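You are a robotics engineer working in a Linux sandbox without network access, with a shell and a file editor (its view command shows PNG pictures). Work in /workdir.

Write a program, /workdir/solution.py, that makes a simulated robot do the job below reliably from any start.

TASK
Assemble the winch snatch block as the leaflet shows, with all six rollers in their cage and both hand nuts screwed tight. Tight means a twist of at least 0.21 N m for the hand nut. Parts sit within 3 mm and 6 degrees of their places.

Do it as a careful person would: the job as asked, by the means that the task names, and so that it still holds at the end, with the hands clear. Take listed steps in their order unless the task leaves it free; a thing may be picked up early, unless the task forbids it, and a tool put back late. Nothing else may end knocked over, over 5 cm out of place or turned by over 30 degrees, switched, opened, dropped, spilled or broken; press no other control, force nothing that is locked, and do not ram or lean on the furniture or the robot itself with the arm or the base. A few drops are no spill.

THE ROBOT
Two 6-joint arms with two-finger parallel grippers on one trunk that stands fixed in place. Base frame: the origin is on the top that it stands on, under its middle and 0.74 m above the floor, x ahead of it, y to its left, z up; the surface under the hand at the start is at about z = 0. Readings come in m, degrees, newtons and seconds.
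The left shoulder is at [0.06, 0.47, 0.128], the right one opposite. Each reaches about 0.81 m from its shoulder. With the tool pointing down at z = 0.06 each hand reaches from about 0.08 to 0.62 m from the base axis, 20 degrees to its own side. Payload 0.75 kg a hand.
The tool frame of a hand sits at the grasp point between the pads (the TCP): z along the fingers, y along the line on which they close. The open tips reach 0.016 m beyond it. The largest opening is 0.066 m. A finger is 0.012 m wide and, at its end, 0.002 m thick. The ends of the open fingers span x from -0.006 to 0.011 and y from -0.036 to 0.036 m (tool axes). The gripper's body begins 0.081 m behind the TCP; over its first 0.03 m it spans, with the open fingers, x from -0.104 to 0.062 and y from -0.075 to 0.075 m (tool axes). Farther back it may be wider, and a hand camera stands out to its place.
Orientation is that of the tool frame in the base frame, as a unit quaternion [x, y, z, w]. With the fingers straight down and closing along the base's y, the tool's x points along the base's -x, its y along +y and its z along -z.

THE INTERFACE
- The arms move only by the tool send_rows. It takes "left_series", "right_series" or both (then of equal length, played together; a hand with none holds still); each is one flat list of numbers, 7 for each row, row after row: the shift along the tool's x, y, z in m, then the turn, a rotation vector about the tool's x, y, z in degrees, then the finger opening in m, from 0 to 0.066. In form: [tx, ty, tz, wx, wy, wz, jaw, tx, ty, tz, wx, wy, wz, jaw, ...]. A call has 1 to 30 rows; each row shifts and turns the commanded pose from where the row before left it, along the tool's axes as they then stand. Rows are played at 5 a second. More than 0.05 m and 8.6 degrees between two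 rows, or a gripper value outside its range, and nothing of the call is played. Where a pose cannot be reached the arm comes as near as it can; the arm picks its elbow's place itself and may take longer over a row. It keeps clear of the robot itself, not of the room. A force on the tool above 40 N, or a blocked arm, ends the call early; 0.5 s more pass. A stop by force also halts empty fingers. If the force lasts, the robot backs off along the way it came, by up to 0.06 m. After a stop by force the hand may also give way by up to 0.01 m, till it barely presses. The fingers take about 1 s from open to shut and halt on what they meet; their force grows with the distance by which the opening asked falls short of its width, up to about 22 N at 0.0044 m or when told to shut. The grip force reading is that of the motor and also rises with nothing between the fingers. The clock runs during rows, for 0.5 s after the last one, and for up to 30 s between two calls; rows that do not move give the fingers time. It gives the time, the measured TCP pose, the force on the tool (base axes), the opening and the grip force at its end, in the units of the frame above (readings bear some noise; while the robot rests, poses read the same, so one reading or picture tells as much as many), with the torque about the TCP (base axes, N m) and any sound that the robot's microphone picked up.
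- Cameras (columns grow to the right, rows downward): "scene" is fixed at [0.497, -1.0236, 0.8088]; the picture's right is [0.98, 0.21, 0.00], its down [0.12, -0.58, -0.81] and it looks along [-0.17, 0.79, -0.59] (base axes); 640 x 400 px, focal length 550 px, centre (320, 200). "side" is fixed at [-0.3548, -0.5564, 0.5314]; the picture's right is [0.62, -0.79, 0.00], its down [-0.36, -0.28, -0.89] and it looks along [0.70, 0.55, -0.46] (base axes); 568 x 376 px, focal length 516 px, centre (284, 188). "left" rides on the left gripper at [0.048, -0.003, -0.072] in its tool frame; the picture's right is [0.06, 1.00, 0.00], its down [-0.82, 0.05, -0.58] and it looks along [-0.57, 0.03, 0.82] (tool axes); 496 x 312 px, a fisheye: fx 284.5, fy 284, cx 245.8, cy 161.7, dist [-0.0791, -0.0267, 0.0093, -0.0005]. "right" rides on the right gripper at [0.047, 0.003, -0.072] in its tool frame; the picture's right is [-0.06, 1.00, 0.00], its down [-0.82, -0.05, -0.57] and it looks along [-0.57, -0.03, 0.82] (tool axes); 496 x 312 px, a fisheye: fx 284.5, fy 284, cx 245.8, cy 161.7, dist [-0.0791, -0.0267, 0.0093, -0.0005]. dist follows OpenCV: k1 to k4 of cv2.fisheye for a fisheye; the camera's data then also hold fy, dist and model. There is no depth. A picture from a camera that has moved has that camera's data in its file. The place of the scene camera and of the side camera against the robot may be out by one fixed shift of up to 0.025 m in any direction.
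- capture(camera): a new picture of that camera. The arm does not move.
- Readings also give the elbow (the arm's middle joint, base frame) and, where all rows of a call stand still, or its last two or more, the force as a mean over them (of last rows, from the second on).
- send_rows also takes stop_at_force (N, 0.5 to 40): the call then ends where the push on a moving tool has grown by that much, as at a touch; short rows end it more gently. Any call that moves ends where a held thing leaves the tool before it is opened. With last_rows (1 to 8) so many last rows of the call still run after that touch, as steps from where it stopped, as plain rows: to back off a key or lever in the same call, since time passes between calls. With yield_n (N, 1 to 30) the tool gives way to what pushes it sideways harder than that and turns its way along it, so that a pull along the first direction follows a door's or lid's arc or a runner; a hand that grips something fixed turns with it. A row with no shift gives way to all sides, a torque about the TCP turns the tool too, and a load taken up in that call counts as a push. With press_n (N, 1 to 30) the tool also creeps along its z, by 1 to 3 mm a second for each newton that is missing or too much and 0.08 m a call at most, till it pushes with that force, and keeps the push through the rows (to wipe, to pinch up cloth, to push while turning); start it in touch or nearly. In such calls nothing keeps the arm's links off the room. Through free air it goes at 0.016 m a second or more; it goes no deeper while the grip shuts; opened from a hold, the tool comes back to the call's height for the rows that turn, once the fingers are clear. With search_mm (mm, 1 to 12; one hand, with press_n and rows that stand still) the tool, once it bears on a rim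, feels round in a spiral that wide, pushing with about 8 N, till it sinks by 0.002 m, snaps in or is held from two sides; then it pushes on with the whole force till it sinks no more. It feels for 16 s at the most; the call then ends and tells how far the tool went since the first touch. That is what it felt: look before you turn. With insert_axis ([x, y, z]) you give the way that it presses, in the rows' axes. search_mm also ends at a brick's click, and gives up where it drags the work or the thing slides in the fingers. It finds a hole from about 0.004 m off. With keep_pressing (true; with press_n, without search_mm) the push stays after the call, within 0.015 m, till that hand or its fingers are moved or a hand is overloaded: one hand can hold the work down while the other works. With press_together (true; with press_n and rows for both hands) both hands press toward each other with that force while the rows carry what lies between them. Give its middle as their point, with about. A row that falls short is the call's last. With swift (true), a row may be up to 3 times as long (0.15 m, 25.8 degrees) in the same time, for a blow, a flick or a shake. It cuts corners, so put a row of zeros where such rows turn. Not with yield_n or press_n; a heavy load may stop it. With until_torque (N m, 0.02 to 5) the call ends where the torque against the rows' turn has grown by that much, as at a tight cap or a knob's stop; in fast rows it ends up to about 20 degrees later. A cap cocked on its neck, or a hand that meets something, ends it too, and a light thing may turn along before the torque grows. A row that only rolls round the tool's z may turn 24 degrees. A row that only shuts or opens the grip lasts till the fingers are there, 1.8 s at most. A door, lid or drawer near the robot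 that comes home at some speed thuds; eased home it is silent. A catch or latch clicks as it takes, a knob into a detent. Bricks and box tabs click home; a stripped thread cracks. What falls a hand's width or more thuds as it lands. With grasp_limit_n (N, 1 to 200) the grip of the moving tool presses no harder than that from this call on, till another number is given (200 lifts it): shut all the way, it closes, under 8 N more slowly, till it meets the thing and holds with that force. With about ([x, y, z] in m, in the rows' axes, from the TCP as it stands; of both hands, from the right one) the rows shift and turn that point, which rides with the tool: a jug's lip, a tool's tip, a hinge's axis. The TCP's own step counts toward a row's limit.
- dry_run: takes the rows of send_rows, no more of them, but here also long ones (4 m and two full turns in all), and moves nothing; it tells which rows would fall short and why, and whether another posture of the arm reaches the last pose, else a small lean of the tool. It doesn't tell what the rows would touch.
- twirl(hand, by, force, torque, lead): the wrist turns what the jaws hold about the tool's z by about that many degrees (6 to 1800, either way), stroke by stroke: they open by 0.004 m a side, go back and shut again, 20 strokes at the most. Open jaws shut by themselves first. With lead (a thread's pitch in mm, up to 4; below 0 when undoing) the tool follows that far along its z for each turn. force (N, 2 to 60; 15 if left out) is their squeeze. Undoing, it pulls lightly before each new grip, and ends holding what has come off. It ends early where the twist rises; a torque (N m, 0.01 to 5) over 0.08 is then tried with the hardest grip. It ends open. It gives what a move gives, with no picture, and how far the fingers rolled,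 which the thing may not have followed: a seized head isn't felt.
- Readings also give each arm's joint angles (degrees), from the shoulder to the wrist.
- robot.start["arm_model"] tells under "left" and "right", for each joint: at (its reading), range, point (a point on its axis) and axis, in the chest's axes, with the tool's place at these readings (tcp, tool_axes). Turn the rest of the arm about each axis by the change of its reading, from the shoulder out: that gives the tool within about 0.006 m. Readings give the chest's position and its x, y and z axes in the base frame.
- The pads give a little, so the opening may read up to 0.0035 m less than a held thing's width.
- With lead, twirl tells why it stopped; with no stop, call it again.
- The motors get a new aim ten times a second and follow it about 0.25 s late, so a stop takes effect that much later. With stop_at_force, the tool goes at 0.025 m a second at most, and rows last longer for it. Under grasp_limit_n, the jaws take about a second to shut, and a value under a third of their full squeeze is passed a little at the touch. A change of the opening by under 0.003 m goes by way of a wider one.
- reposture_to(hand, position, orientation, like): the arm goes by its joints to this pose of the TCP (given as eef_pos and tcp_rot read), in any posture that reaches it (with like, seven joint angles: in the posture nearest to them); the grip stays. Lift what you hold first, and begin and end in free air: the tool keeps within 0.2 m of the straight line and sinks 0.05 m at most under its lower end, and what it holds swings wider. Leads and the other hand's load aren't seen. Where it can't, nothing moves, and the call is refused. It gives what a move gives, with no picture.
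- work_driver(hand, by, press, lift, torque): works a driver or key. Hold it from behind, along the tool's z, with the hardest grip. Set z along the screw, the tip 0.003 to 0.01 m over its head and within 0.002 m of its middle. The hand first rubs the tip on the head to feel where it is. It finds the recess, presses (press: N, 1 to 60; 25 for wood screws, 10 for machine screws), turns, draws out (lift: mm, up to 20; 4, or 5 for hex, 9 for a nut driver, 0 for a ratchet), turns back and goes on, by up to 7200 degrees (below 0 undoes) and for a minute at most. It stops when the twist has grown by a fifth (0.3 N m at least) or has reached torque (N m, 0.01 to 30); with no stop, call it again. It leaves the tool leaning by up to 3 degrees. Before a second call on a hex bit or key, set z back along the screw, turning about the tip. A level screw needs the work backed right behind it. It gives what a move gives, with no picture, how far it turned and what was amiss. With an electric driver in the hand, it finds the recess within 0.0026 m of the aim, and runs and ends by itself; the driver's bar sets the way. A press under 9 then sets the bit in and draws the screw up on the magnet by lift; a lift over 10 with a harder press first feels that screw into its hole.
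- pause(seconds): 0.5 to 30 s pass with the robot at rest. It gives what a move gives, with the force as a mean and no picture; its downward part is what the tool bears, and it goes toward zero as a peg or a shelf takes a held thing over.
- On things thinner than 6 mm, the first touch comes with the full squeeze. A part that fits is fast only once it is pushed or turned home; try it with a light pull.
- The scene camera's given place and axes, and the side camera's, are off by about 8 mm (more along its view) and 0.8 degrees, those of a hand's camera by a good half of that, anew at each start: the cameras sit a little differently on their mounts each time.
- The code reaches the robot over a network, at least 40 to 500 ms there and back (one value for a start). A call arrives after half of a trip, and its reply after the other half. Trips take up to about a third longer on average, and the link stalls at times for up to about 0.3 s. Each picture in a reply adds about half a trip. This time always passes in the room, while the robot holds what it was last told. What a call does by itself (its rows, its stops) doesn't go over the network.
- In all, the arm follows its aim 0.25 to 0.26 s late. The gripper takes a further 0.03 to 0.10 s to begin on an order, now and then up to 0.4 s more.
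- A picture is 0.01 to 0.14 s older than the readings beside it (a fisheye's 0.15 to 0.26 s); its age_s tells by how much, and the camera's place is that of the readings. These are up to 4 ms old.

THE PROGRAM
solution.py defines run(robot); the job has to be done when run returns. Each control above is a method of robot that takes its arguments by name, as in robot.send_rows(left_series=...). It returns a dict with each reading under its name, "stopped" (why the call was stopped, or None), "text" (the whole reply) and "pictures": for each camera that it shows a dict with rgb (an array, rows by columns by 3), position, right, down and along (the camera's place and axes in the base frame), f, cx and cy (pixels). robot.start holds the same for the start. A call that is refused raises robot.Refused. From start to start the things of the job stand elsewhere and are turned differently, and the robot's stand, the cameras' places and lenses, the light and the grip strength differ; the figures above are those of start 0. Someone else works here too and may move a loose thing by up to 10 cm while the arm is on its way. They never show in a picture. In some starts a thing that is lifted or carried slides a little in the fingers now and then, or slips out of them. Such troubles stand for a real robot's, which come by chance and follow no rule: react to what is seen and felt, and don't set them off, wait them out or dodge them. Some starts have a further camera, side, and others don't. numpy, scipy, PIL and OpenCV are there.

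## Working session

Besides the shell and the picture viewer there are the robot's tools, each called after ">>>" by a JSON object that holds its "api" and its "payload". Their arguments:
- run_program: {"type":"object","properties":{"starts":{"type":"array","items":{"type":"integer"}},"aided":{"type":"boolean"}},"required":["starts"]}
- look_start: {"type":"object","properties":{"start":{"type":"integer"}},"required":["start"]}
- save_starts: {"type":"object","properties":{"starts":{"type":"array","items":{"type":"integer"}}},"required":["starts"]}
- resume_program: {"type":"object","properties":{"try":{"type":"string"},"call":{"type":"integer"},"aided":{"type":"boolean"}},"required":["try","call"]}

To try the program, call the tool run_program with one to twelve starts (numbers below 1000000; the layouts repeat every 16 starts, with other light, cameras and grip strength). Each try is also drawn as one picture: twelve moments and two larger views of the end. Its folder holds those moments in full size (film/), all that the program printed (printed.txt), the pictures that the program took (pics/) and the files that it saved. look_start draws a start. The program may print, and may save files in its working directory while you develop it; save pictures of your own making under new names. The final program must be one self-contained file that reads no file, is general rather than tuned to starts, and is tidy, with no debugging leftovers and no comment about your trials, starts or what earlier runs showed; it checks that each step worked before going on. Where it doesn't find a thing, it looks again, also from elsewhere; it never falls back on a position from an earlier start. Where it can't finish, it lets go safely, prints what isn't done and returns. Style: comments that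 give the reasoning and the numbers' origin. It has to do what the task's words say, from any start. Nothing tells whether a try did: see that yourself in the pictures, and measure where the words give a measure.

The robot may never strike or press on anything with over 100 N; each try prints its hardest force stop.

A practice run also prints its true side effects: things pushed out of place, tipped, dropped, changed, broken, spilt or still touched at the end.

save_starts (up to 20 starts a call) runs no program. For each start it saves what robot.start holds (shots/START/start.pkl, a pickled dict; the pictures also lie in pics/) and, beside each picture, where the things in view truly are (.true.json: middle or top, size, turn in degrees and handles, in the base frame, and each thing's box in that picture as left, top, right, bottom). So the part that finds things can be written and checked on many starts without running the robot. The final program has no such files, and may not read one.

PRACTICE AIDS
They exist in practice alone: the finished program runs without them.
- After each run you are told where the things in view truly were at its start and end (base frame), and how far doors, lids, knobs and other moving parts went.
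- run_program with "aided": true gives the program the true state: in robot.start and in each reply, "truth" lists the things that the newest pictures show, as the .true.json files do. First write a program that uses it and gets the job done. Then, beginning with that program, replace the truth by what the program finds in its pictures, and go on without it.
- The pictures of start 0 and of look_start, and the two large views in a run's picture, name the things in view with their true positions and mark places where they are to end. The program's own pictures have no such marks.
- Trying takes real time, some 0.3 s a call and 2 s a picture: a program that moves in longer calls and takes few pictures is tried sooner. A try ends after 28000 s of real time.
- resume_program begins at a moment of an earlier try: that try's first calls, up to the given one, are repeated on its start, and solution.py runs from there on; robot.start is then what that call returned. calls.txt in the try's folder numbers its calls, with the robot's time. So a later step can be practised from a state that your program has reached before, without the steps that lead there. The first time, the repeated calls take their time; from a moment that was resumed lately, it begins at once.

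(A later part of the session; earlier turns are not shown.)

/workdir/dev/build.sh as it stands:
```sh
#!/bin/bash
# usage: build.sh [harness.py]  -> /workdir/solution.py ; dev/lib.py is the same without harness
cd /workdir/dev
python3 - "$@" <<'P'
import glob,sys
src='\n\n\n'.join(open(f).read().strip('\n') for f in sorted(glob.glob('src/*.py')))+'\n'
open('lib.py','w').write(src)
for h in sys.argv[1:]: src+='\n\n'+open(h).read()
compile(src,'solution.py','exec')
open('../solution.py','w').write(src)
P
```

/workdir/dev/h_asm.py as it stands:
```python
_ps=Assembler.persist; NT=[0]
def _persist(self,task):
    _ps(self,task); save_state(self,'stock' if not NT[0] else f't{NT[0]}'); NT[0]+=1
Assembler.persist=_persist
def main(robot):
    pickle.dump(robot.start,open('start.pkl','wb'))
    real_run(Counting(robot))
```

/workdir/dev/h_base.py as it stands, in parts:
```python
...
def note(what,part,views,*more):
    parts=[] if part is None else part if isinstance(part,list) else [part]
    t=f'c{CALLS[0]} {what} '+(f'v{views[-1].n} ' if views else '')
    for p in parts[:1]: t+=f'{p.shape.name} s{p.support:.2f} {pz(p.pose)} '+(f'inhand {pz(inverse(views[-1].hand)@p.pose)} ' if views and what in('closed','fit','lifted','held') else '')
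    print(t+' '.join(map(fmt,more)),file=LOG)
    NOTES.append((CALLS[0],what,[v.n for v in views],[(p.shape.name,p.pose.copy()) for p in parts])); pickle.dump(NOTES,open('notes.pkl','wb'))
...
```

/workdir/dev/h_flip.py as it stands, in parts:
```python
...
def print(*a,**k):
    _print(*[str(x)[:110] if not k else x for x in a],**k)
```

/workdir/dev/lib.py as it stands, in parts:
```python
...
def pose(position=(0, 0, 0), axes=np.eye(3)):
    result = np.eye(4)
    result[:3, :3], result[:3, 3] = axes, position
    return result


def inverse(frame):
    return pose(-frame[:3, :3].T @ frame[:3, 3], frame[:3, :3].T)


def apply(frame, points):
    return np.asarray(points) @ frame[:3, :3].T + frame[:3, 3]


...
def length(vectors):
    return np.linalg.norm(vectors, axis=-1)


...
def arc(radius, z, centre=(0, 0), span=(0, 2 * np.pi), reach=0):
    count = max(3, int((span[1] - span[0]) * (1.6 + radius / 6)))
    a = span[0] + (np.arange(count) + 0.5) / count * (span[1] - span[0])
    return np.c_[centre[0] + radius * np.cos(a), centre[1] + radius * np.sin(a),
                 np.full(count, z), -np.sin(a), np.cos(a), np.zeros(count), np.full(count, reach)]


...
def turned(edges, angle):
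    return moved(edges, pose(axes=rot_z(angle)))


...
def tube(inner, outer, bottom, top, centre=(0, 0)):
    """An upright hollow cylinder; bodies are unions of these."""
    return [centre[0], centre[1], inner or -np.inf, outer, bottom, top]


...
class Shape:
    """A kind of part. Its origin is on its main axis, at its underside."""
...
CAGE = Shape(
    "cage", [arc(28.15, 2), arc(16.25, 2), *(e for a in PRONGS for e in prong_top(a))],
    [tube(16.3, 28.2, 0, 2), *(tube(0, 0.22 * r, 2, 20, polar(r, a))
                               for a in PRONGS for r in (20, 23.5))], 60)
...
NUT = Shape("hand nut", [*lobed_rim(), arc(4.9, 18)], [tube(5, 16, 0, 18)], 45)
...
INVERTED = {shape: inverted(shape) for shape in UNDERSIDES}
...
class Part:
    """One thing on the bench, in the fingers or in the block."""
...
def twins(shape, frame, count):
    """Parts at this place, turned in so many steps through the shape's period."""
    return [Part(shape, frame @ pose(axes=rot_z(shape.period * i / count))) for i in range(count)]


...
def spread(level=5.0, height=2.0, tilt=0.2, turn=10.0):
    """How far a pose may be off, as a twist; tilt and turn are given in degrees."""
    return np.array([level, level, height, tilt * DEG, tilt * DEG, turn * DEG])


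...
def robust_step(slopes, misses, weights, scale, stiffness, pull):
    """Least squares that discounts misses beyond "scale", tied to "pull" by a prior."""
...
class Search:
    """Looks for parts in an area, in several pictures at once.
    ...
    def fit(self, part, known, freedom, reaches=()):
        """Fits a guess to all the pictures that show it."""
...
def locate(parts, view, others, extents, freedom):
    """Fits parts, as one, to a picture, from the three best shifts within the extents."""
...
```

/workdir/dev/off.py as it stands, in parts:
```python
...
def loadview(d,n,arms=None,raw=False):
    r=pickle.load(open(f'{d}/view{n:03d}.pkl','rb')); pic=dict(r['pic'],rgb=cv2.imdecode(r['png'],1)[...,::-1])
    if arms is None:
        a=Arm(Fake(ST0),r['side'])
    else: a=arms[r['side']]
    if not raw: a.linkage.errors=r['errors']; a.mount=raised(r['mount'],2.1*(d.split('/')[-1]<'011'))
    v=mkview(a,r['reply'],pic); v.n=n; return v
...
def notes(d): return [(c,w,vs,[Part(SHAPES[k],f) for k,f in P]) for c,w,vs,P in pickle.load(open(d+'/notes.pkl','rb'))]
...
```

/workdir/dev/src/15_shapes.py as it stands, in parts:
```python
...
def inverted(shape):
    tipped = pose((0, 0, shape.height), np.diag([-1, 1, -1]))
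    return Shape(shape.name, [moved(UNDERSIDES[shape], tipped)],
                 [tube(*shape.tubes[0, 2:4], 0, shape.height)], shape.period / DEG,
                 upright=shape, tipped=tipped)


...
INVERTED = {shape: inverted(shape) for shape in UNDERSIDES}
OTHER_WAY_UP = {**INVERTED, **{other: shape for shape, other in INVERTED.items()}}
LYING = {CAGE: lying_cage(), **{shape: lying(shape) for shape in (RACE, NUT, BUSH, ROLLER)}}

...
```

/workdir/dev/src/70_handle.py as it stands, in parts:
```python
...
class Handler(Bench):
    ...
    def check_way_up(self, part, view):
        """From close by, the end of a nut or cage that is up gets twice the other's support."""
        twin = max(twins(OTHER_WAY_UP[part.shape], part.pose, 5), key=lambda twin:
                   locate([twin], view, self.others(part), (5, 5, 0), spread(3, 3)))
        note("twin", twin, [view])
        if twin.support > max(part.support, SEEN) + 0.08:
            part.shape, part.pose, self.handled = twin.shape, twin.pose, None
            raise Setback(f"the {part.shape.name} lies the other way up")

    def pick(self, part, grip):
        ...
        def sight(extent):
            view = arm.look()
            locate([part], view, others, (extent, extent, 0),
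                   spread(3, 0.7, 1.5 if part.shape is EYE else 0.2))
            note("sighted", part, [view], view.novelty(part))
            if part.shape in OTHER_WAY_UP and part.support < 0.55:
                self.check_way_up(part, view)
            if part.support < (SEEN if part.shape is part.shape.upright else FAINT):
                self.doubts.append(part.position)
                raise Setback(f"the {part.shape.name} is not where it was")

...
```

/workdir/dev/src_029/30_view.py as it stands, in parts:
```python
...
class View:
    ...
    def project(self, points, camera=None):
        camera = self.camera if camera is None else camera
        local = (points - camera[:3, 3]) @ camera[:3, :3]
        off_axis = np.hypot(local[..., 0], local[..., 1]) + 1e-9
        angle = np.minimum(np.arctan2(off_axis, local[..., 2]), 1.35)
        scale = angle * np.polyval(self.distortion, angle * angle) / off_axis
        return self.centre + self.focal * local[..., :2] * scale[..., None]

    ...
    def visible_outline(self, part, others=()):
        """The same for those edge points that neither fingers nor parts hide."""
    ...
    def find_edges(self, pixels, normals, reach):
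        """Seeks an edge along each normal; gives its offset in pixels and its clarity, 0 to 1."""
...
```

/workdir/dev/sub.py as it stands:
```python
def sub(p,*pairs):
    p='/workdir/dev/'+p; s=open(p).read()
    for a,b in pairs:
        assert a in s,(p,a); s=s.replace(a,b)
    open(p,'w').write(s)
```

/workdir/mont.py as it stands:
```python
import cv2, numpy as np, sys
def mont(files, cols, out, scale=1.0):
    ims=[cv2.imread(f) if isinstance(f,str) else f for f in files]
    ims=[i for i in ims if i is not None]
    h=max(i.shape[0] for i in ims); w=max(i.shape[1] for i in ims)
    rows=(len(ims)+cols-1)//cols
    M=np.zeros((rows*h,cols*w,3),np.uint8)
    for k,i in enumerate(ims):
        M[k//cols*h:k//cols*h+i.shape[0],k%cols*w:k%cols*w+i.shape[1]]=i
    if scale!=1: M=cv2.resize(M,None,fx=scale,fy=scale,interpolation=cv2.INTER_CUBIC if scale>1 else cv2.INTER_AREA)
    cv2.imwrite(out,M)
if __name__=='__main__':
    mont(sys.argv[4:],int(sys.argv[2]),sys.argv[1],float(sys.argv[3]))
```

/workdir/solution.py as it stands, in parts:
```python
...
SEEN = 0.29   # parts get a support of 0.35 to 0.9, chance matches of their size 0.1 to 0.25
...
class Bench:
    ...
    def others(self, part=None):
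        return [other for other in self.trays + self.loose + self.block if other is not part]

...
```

View /workdir/v/a.png

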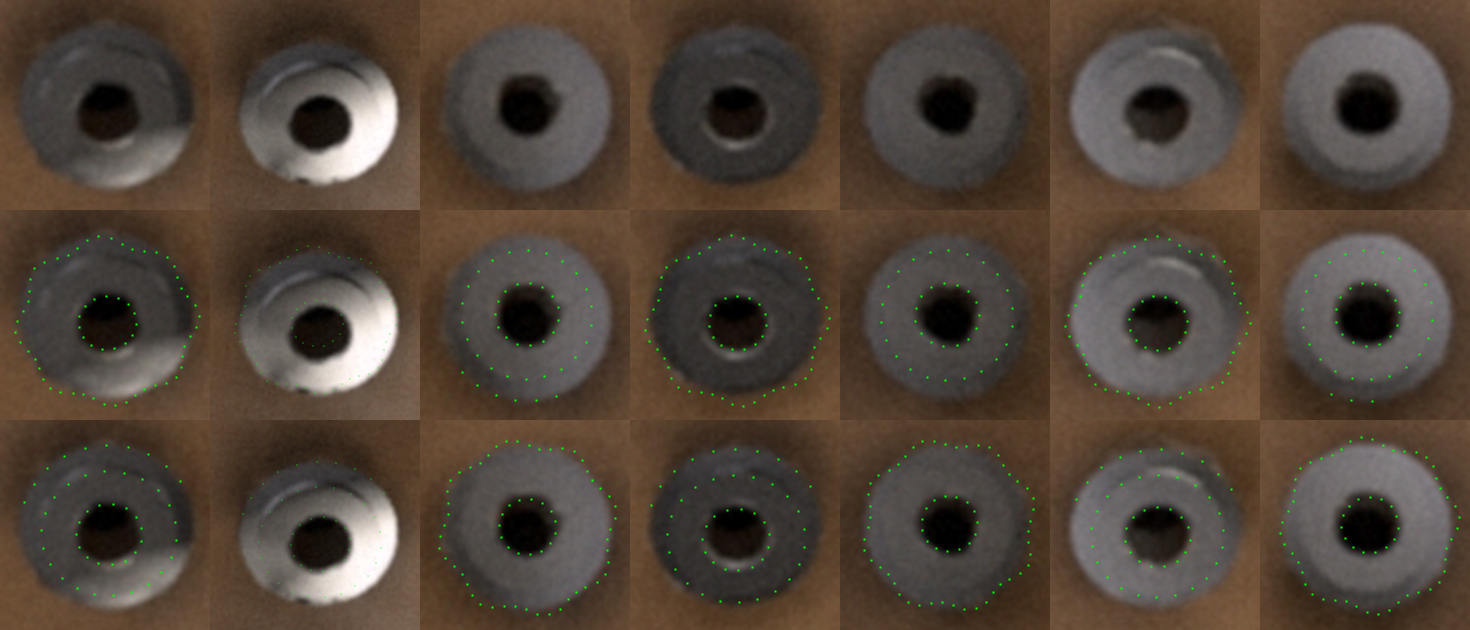

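```bash
cd /workdir && sed -n 1,104p dev/src/30_view.py | grep -n "def " ; grep -n "def find_edges" -A24 dev/src/30_view.py; cat > /tmp/c15.py <<'E'
from off import *
I=INVERTED[NUT]
RING=Shape('ring',[*(turned(arc(14.9,18),a) for a in (0,.12))],[tube(5,14,0,18)])
def lobes(p,v):
    r=Part(RING,p.pose); P,px,n=v.visible_outline(r,[])
    if len(P)<12: return np.nan
    loc=apply(inverse(p.pose),P); a=np.arctan2(loc[:,1],loc[:,0]); out=(P-apply(p.pose,(0,0,18)))/14.9
    k=((v.project(P+.01*out)-px)*n).sum(1)*100
    m,c=v.find_edges(px,n,2.2*abs(k).mean())
    J=k[:,None]*np.c_[np.cos(8*a),np.sin(8*a),a*0+1,np.cos(a),np.sin(a),np.cos(2*a),np.sin(2*a)]
    return length(robust_step(J,m,c,1,np.eye(7),np.zeros(7))[:2])
R=[]
for d in sorted(glob.glob('/workdir/runs/03[12]*')+glob.glob('/workdir/runs/022*')):
    N=notes(d); inv=False
    for i,(c,w,vs,P) in enumerate(N):
        if w=='setdown': inv=P[0].shape is I
        if w in('sighted','found') and P and P[0].shape in(NUT,I) and vs:
            if w=='found' and not inv: continue
            V=[loadview(d,n) for n in vs]; f=P[0].pose.copy()
            if '03' in d[-12:-8]: f[2,3]=np.clip(f[2,3],-2,0)
            if w=='found':
                S=Search(V); b=[max((S.fit(t,[],spread(3,2)) for t in twins(s,f,5)),key=lambda t:t.support) for s in(NUT,I)]
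            else: b=[max(twins(s,f,5),key=lambda t:locate([t],V[0],[],(5,5,0),spread(3,.7))) for s in (NUT,I)]
            R.append((d[-11:],vs[-1],w,inv,b[0].support,b[1].support,np.nanmedian([lobes(b[0],v) for v in V])))
pickle.dump(R,open('/tmp/R.pkl','wb'))
for inv in(True,False):
    print(inv,' '.join(f'{r[0][1:3]}.{r[0][-2:]}{r[2][0]}{r[1]}:{r[4]*100:.0f}/{r[5]*100:.0f}/{r[6]:.2f}' for r in R if r[3]==inv and (inv or r[4]<.6 or r[6]<.7)))
U=np.array([r[4:] for r in R if not r[3] and r[4]>.3]); print(len(U),np.nanpercentile(np.c_[U,U[:,0]-U[:,1]],[0,2,10,50,100],axis=0))
E
time ./py /tmp/c15.py
```

```text
8:def camera_pose(picture):
13:def sample(image, pixels):
21:    def __init__(self, arm, picture):
33:    def camera_with(self, errors):
37:    def place(self):
50:    def project(self, points, camera=None):
58:    def faces(self, position, radius):
65:    def outline(self, edges, frame):
74:    def visible_outline(self, part, others=()):
89:    def find_edges(self, pixels, normals, reach):
89:    def find_edges(self, pixels, normals, reach):
90-        """Seeks an edge along each normal; gives its offset in pixels and its clarity, 0 to 1."""
91-        offsets = np.arange(-reach - 1, reach + 1.1, 0.5)
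92-        line = pixels[:, None] + offsets[:, None] * normals[:, None]
93-        tangents = (normals[:, ::-1] * (1, -1))[:, None]
94-        left, middle, right = (sample(self.colours, line + 1.2 * s * tangents) / LEVELS
95-                               for s in (-1, 0, 1))
96-        profile = (left + middle + right) / 3
97-        slope = length(profile[:, 2:] - profile[:, :-2])
98-        askew = length(right - left)[:, 2:-2] / 2.4
99-        before, at, after, offsets = slope[:, :-2], slope[:, 1:-1], slope[:, 2:], offsets[2:-2]
100-        peaks = np.where((at >= before) & (at > after) & (at > 1.7 * askew), at, 0)
101-        best = np.arange(len(at)), (peaks * np.exp(-(offsets / reach) ** 2)).argmax(axis=1)
102-        vertex = (after - before)[best] / (4 * (2 * at - before - after)[best] + 1e-6)
103-        clarity = peaks[best] ** 4 / (peaks[best] ** 4 + (2.5 * self.grain) ** 4)
104-        return offsets[best[1]] + np.clip(vertex, -0.25, 0.25), clarity
105-
106-    def novelty(self, part):
107-        """How far the colours within a part's outline lie from all those round about it."""
108-        pixels = self.outline(part.shape.edges, part.pose)[1]
109-        middle, radius = cv2.minEnclosingCircle(np.float32(pixels))
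110-        ring = np.vstack([turned(arc(radius * scale + 2, 0), a)[:, :2]
111-                          for scale in (1.1, 1.4) for a in (0, 1)])
112-        inside = sample(self.colours, middle + np.multiply.outer((0.3, 0.7), pixels - middle))
113-        outside = sample(self.colours, [middle + ring]) / LEVELS
True 31.61f38:53/65/0.02 31.61s39:44/74/0.02 31.61s40:45/72/0.04 31.61s41:46/63/0.03 31.71f36:52/46/0.04 31.71s37:46/57/0.01 31.71s38:46/50/0.01 31.71s39:39/60/0.03 31.90f38:50/45/0.03 31.90s39:45/68/0.04 31.90s40:41/68/0.02 31.90s41:40/64/0.02 32.62f34:47/49/0.04 32.62s35:40/58/0.08 32.62s36:46/50/0.04 32.62s37:39/45/0.10 32.71f34:48/47/0.07 32.71s35:45/48/0.02 32.71s36:36/56/0.03 32.71s37:52/49/0.10 32.71s38:48/51/0.03 32.71s39:48/44/0.05 32.71s40:44/56/0.04 32.71s41:46/53/0.04 32.71s42:35/57/0.05 32.90f36:52/49/0.04 32.90s37:44/69/0.02 32.90s38:43/65/0.03 32.90s39:38/60/0.02
False 02.t1s113:80/23/0.65 02.t1s114:63/28/0.65 02.t1s115:72/27/0.61 02.t1s116:71/28/0.62 02.t1s130:74/31/0.60 02.t1s131:69/28/0.64 22.16s119:67/27/0.52 22.16s120:75/30/0.67 22.16s121:57/25/0.59 22.16s122:62/27/0.33 22.16s135:63/24/0.58 22.16s136:64/30/0.62 22.16s137:55/23/0.56 22.16s138:61/28/0.59 22.20s112:86/25/0.60 22.20s113:88/27/0.65 22.20s114:77/24/0.62 22.20s115:78/29/0.57 22.20s128:87/31/0.62 22.20s129:87/26/0.67 22.20s130:79/23/0.64 22.20s131:73/27/0.63 22.29s143:62/25/0.60 22.29s144:75/25/0.60 22.29s145:62/25/0.55 22.29s146:61/26/0.60 22.29s159:66/23/0.61 22.29s160:72/25/0.61 22.29s161:58/25/0.46 22.29s162:61/24/0.28 22.35s134:66/33/0.66 22.35s147:77/24/0.59 22.35s148:82/25/0.69 22.35s149:79/25/0.65 22.35s150:73/26/0.62 22.38s108:81/26/0.58 22.38s109:85/26/0.62 22.38s122:86/20/0.63 22.38s123:78/26/0.68 22.38s124:68/26/0.54 22.38s125:71/25/0.63 22.41s115:67/26/0.70 22.41s116:64/25/0.63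 22.41s129:63/31/0.58 22.41s130:72/30/0.64 22.41s131:68/24/0.67 22.41s132:67/23/0.55 22.42s117:79/24/0.60 22.42s118:85/27/0.66 22.42s119:79/25/0.62 22.42s120:79/28/0.64 22.42s133:76/25/0.69 22.44s134:81/23/0.63 22.44s135:82/27/0.62 22.44s136:79/24/0.62 22.44s137:66/25/0.63 22.44s150:79/27/0.63 22.44s151:66/28/0.68 22.46s114:76/23/0.64 22.46s115:82/27/0.68 22.46s116:77/23/0.61 22.46s117:77/22/0.66 22.46s130:72/25/0.62 22.46s131:73/29/0.61 22.46s132:80/24/0.61 22.46s133:88/24/0.63 22.47s116:73/26/0.62 22.47s117:84/28/0.62 22.47s118:74/29/0.65 22.47s119:70/27/0.62 22.47s132:72/27/0.59 22.47s133:67/25/0.66 02.t7s110:74/28/0.59 02.t7s111:68/29/0.21 02.t7s112:66/27/0.63 02.t7s113:68/27/0.63 02.t7s126:62/26/0.38 02.t7s127:77/29/0.56 02.t7s128:73/25/0.64 02.t7s129:69/31/0.69 31.61s26:92/22/0.61 31.61s27:86/24/0.62 31.61s28:70/25/0.63 31.61s46:75/23/0.64 31.61s47:66/23/0.64 31.61s48:81/25/0.64 31.61s49:73/28/0.61 31.61s55:35/32/0.45 31.61s56:33/36/0.42 31.61s62:28/31/0.30 31.61s63:35/23/0.39 31.61s70:11/8/0.49 31.61s76:81/21/0.61 31.61s77:79/24/0.69 31.61s78:71/26/0.64 31.61s79:67/23/0.65 31.61s85:23/28/0.16 31.61s86:31/33/0.18 31.61s92:21/28/0.23 31.61s93:22/27/0.54 31.61s101:71/25/0.64 31.61s102:70/27/0.65 31.71s26:66/20/0.63 31.71s27:67/20/0.63 31.71s53:79/24/0.61 31.71s54:84/24/0.63 31.71s55:55/19/0.64 31.71s56:52/24/0.65 31.71s62:28/32/0.45 31.71s63:23/24/0.09 31.71s71:41/46/0.05 31.71s72:37/46/0.03 31.71s73:40/59/0.18 31.71s76:60/23/0.63 31.71s77:57/23/0.54 31.71s78:64/23/0.65 31.71s79:70/23/0.69 31.71s85:23/27/0.44 31.71s86:24/30/0.46 31.71s106:73/26/0.57 31.71s107:82/24/0.59 31.90s26:71/26/0.63 31.90s27:63/26/0.66 31.90s28:73/21/0.61 31.90s29:77/23/0.62 31.90s50:31/23/0.32 31.90s51:27/30/0.42 31.90s57:83/26/0.64 31.90s58:85/32/0.64 31.90s59:75/21/0.65 31.90s60:76/23/0.64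 31.90s66:25/30/0.34 31.90s67:27/27/0.46 31.90s78:25/31/0.42 31.90s79:22/30/0.27 31.90s87:76/24/0.65 31.90s88:81/27/0.65 31.90s89:72/16/0.66 31.90s90:65/22/0.65 31.90s96:29/28/1.03 31.90s97:31/32/0.39 31.90s100:36/31/0.39 31.90s106:31/33/0.26 31.90s107:26/35/0.61 31.90s113:28/28/0.17 31.90s114:25/29/0.57 31.90s122:44/66/0.01 31.90s123:46/68/0.02 31.90s124:37/66/0.01 31.90s127:76/25/0.62 31.90s128:77/26/0.68 32.62s26:73/19/0.66 32.62s27:72/19/0.65 32.62s41:71/31/0.63 32.62s42:69/15/0.57 32.62s43:65/17/0.67 32.62s51:6/5/0.36 32.62s57:72/32/0.47 32.62s58:72/30/0.57 32.71s26:56/22/0.55 32.71s27:55/24/0.58 32.71s45:61/24/0.59 32.71s46:70/26/0.53 32.71s47:69/22/0.59 32.71s48:72/19/0.69 32.71s56:72/23/0.51 32.71s57:78/23/0.58 32.90s26:71/27/0.64 32.90s27:65/26/0.58 32.90s28:72/21/0.60 32.90s29:75/21/0.65 32.90s42:72/26/0.65 32.90s43:81/29/0.69 32.90s44:72/21/0.61 32.90s45:79/23/0.66 32.90s53:85/22/0.68 32.90s54:70/27/0.69
162 [[ 0.31  0.15  0.01 -0.28]
 [ 0.32  0.19  0.04 -0.16]
 [ 0.55  0.22  0.42  0.32]
 [ 0.72  0.25  0.62  0.46]
 [ 0.92  0.68  0.75  0.69]]
real	0m29.981s
user	0m27.312s
sys	0m2.545s
```

```bash
cd /workdir && cat > /tmp/c16.py <<'E'
from off import *
R=[]
for SH in (CAGE,NUT):
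  I=INVERTED[SH]
  for d in sorted(glob.glob('/workdir/runs/03[02]*')+glob.glob('/workdir/runs/02[1256]*')):
    try: N=notes(d)
    except Exception: continue
    inv=False
    for i,(c,w,vs,P) in enumerate(N):
        if w=='setdown': inv=P[0].shape is I
        if w=='sighted' and P and P[0].shape in(SH,I) and vs:
            v=loadview(d,vs[0]); f=P[0].pose.copy()
            b=[max(twins(s,f,5),key=lambda t:locate([t],v,[],(5,5,0),spread(3,.7))) for s in (SH,I)]
            if max(x.support for x in b)>.3: R.append((SH,d[-11:],vs[-1],inv,b[0].support,b[1].support))
  for inv in(True,False):
    U=np.array([r[4:] for r in R if r[3]==inv and r[0] is SH]); print(SH.name,inv,len(U),np.percentile(np.c_[U,U[:,1]/U[:,0]],[0,5,50,95,100],axis=0).T.round(2).tolist())
E
time ./py /tmp/c16.py
```

```text
cage True 14 [[0.18, 0.18, 0.21, 0.23, 0.23], [0.65, 0.65, 0.69, 0.73, 0.73], [2.91, 3.0, 3.39, 3.6, 3.6]]
cage False 116 [[0.68, 0.73, 0.79, 0.86, 0.89], [0.29, 0.31, 0.36, 0.42, 0.44], [0.36, 0.39, 0.46, 0.53, 0.58]]
hand nut True 20 [[0.36, 0.36, 0.43, 0.49, 0.51], [0.35, 0.44, 0.57, 0.69, 0.7], [0.72, 0.94, 1.48, 1.72, 1.89]]
hand nut False 202 [[0.36, 0.59, 0.72, 0.86, 0.91], [0.15, 0.21, 0.25, 0.3, 0.34], [0.21, 0.27, 0.35, 0.47, 0.76]]
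real	0m59.768s
user	0m53.555s
sys	0m6.059s
```

```bash
cd /workdir && cat > /tmp/e12.py <<'E'
from sub import sub
sub('src/70_handle.py',('''        """From close by, the end of a nut or cage that is up gets twice the other's support."""
        twin = max(twins(OTHER_WAY_UP[part.shape], part.pose, 5), key=lambda twin:
                   locate([twin], view, self.others(part), (5, 5, 0), spread(3, 3)))
        note("twin", twin, [view])
        if twin.support > max(part.support, SEEN) + 0.08:
            part.shape, part.pose, self.handled = twin.shape, twin.pose, None
''','''        """Tells from close by whether a nut or cage stands upright or is inverted.

        Round rims match either way up. The support for "inverted" is 0.2 to 0.6 times that
        for "upright" on an upright part, and 0.9 times or more on an inverted one.
        """
        def support(twin):
            return locate([twin], view, self.others(part), (5, 5, 0), spread(3, 0.7))

        up, down = (max(twins(shape, part.pose, 5), key=support)
                    for shape in (part.shape.upright, INVERTED[part.shape.upright]))
        seen = down if down.support > 0.7 * up.support else up
        note("twin", down, [view])
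        if seen.shape is not part.shape and seen.support > SEEN + 0.09:
            part.shape, part.pose, self.handled = seen.shape, seen.pose, None
'''),("if part.shape in OTHER_WAY_UP and part.support < 0.55:","if part.shape in (*INVERTED, *INVERTED.values()):"))
sub('src/15_shapes.py',("OTHER_WAY_UP = {**INVERTED, **{other: shape for shape, other in INVERTED.items()}}\n",""))
E
./py /tmp/e12.py; dev/build.sh h_base.py h_asm.py; timeout 500 python3 dev/mock.py 016_start0 14 2>&1 | tail -8 | cut -c1-200; python3 dev/final.py; cp solution.py dev/final_033.txt; rm -rf dev/src_033; cp -r dev/src dev/src_033
```

```text
Trying again, as the inverted cage lies the other way up.
Trying again, as the inverted cage lies the other way up.
Trying again, as the inverted cage lies the other way up.
Trying again, as the inverted cage lies the other way up.
Trying again, as the inverted cage lies the other way up.
Trying again, as the inverted cage lies the other way up.
Trying again, as the inverted cage lies the other way up.
Stopped, as the inverted cage lies the other way up. Not done: put in the cage, put in the roller, put in the roller, put in the roller, put in the roller, put in the roller, put in the roller, put in
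2157 lines
```

```bash
cd /workdir && cat dev/mock.py | cut -c1-260
```

```text
# smoke test: runs solution.py against an ideal robot that replays a recorded survey; later fits are faked
import sys,os,pickle,runpy,shutil,glob,numpy as np,cv2
from scipy.spatial.transform import Rotation as Ro
d='/workdir/runs/'+sys.argv[1]; shutil.rmtree('/tmp/mock'+os.environ.get('M',''),ignore_errors=True); os.makedirs('/tmp/mock'+os.environ.get('M','')); os.chdir('/tmp/mock'+os.environ.get('M',''))
G={'__name__':'sol'}; exec(compile(open('/workdir/solution.py').read(),'/workdir/solution.py','exec'),G)
class R:
    class Refused(Exception): pass
    def __init__(s): s.start=pickle.load(open(d+'/start.pkl','rb')); s.s={k:v for k,v in s.start.items() if k!='pictures'}; s.n=0
    def send_rows(s,**k):
        for h in('left','right'):
            for r in np.reshape(k.get(h+'_series',[]),(-1,7)):
                q=Ro.from_quat(s.s[h+'_tcp_rot']); s.s[h+'_eef_pos']=s.s[h+'_eef_pos']+q.apply(r[:3]); s.s[h+'_tcp_rot']=(q*Ro.from_rotvec(r[3:6],degrees=True)).as_quat(); s.s[h+'_opening']=max(r[6],W[0]/1000)
        s.s['left_torque']=s.s['right_torque']=[0,0,.5]
        return dict(s.s,stopped=None,text='')
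    def dry_run(s,**k): return dict(text='')
    def pause(s,**k): return dict(s.s,stopped=None,text='')
    def twirl(s,**k): return dict(s.s,stopped=None,text='')
    def capture(s,camera):
        r=pickle.load(open(f'{d}/view{min(s.n,20):03d}.pkl','rb')); s.n+=1
        return dict(pictures={camera:dict(r['pic'],rgb=cv2.imdecode(r['png'],1)[...,::-1])})
r=R(); W=[0]; rf=G['refine']
def refine(part,*a,**k):
    p=part.pose; rf(part,*a,**k)
    if r.n>21:
        G["carry"]([part,*k.get("riders",())],p); part.support=.7
        if part.shape in G["GRIPS"] and sys._getframe(2).f_code.co_name=="pick": W[0]=G['GRIPS'][part.shape][0]-1
    return part.support
G['refine']=refine
def loc(parts,*a):
    parts[0].support=.7; return .7
G['locate']=loc
for nm in('calibrate_finely',):
    def mk(f): return lambda *a,**k: f(*a,**k) if r.n<=21 else None
    G[nm]=mk(G[nm])
sys.path.insert(0,'/workdir/dev'); import off
def stock(b):
    r.n=22; b.scenes=[]; P=G['Part']; b.loose=[P(G['SHAPES'][p.shape.name],p.pose) for p in off.truth(int(sys.argv[2]) if sys.argv[2:] else 0)]+[P(G['NUT'],G['pose']((385,-400,0)))]
    for p in b.loose: p.support=p.evidence=.7
    b.trays=[P(G['TRAY'],G['pose'](c)) for c in((376,-204,0),(365,358,0))]
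    b.block=[p for p in b.loose if p.shape is G['LOWER_CHEEK']]; b.loose.remove(b.block[0])
    G['Search'].find=lambda s,sh,*a,**k:[p for p in b.loose if p.shape in sh][:1]
G['Bench'].take_stock=stock
def fb(b):
    G['carry'](b.block,G['pose']((-25,35,0))@b.block[0].pose); b.block[0].support=.7
G['Assembler'].find_block=fb
_co=G['Handler'].close_on
def co(b,arm,part,hand,width): W[0]=width-1; _co(b,arm,part,hand,width)
G['Handler'].close_on=co
G['Linkage'].lag=lambda s,q,sense:0
G['run'](r)
```

```bash
cd /workdir && sed -i 's/    parts\[0\].support=.7; return .7/    parts[0].support=.3 if parts[0].shape in G["INVERTED"].values() else .7; return parts[0].support/' dev/mock.py && dev/build.sh h_base.py h_asm.py; timeout 500 python3 dev/mock.py 016_start0 14 2>&1 | tail -8 | cut -c1-200; python3 dev/final.py; cmp solution.py dev/final_033.txt && echo same
```

```text
The snatch block is assembled, and both hand nuts are tight.
2157 lines
same
```

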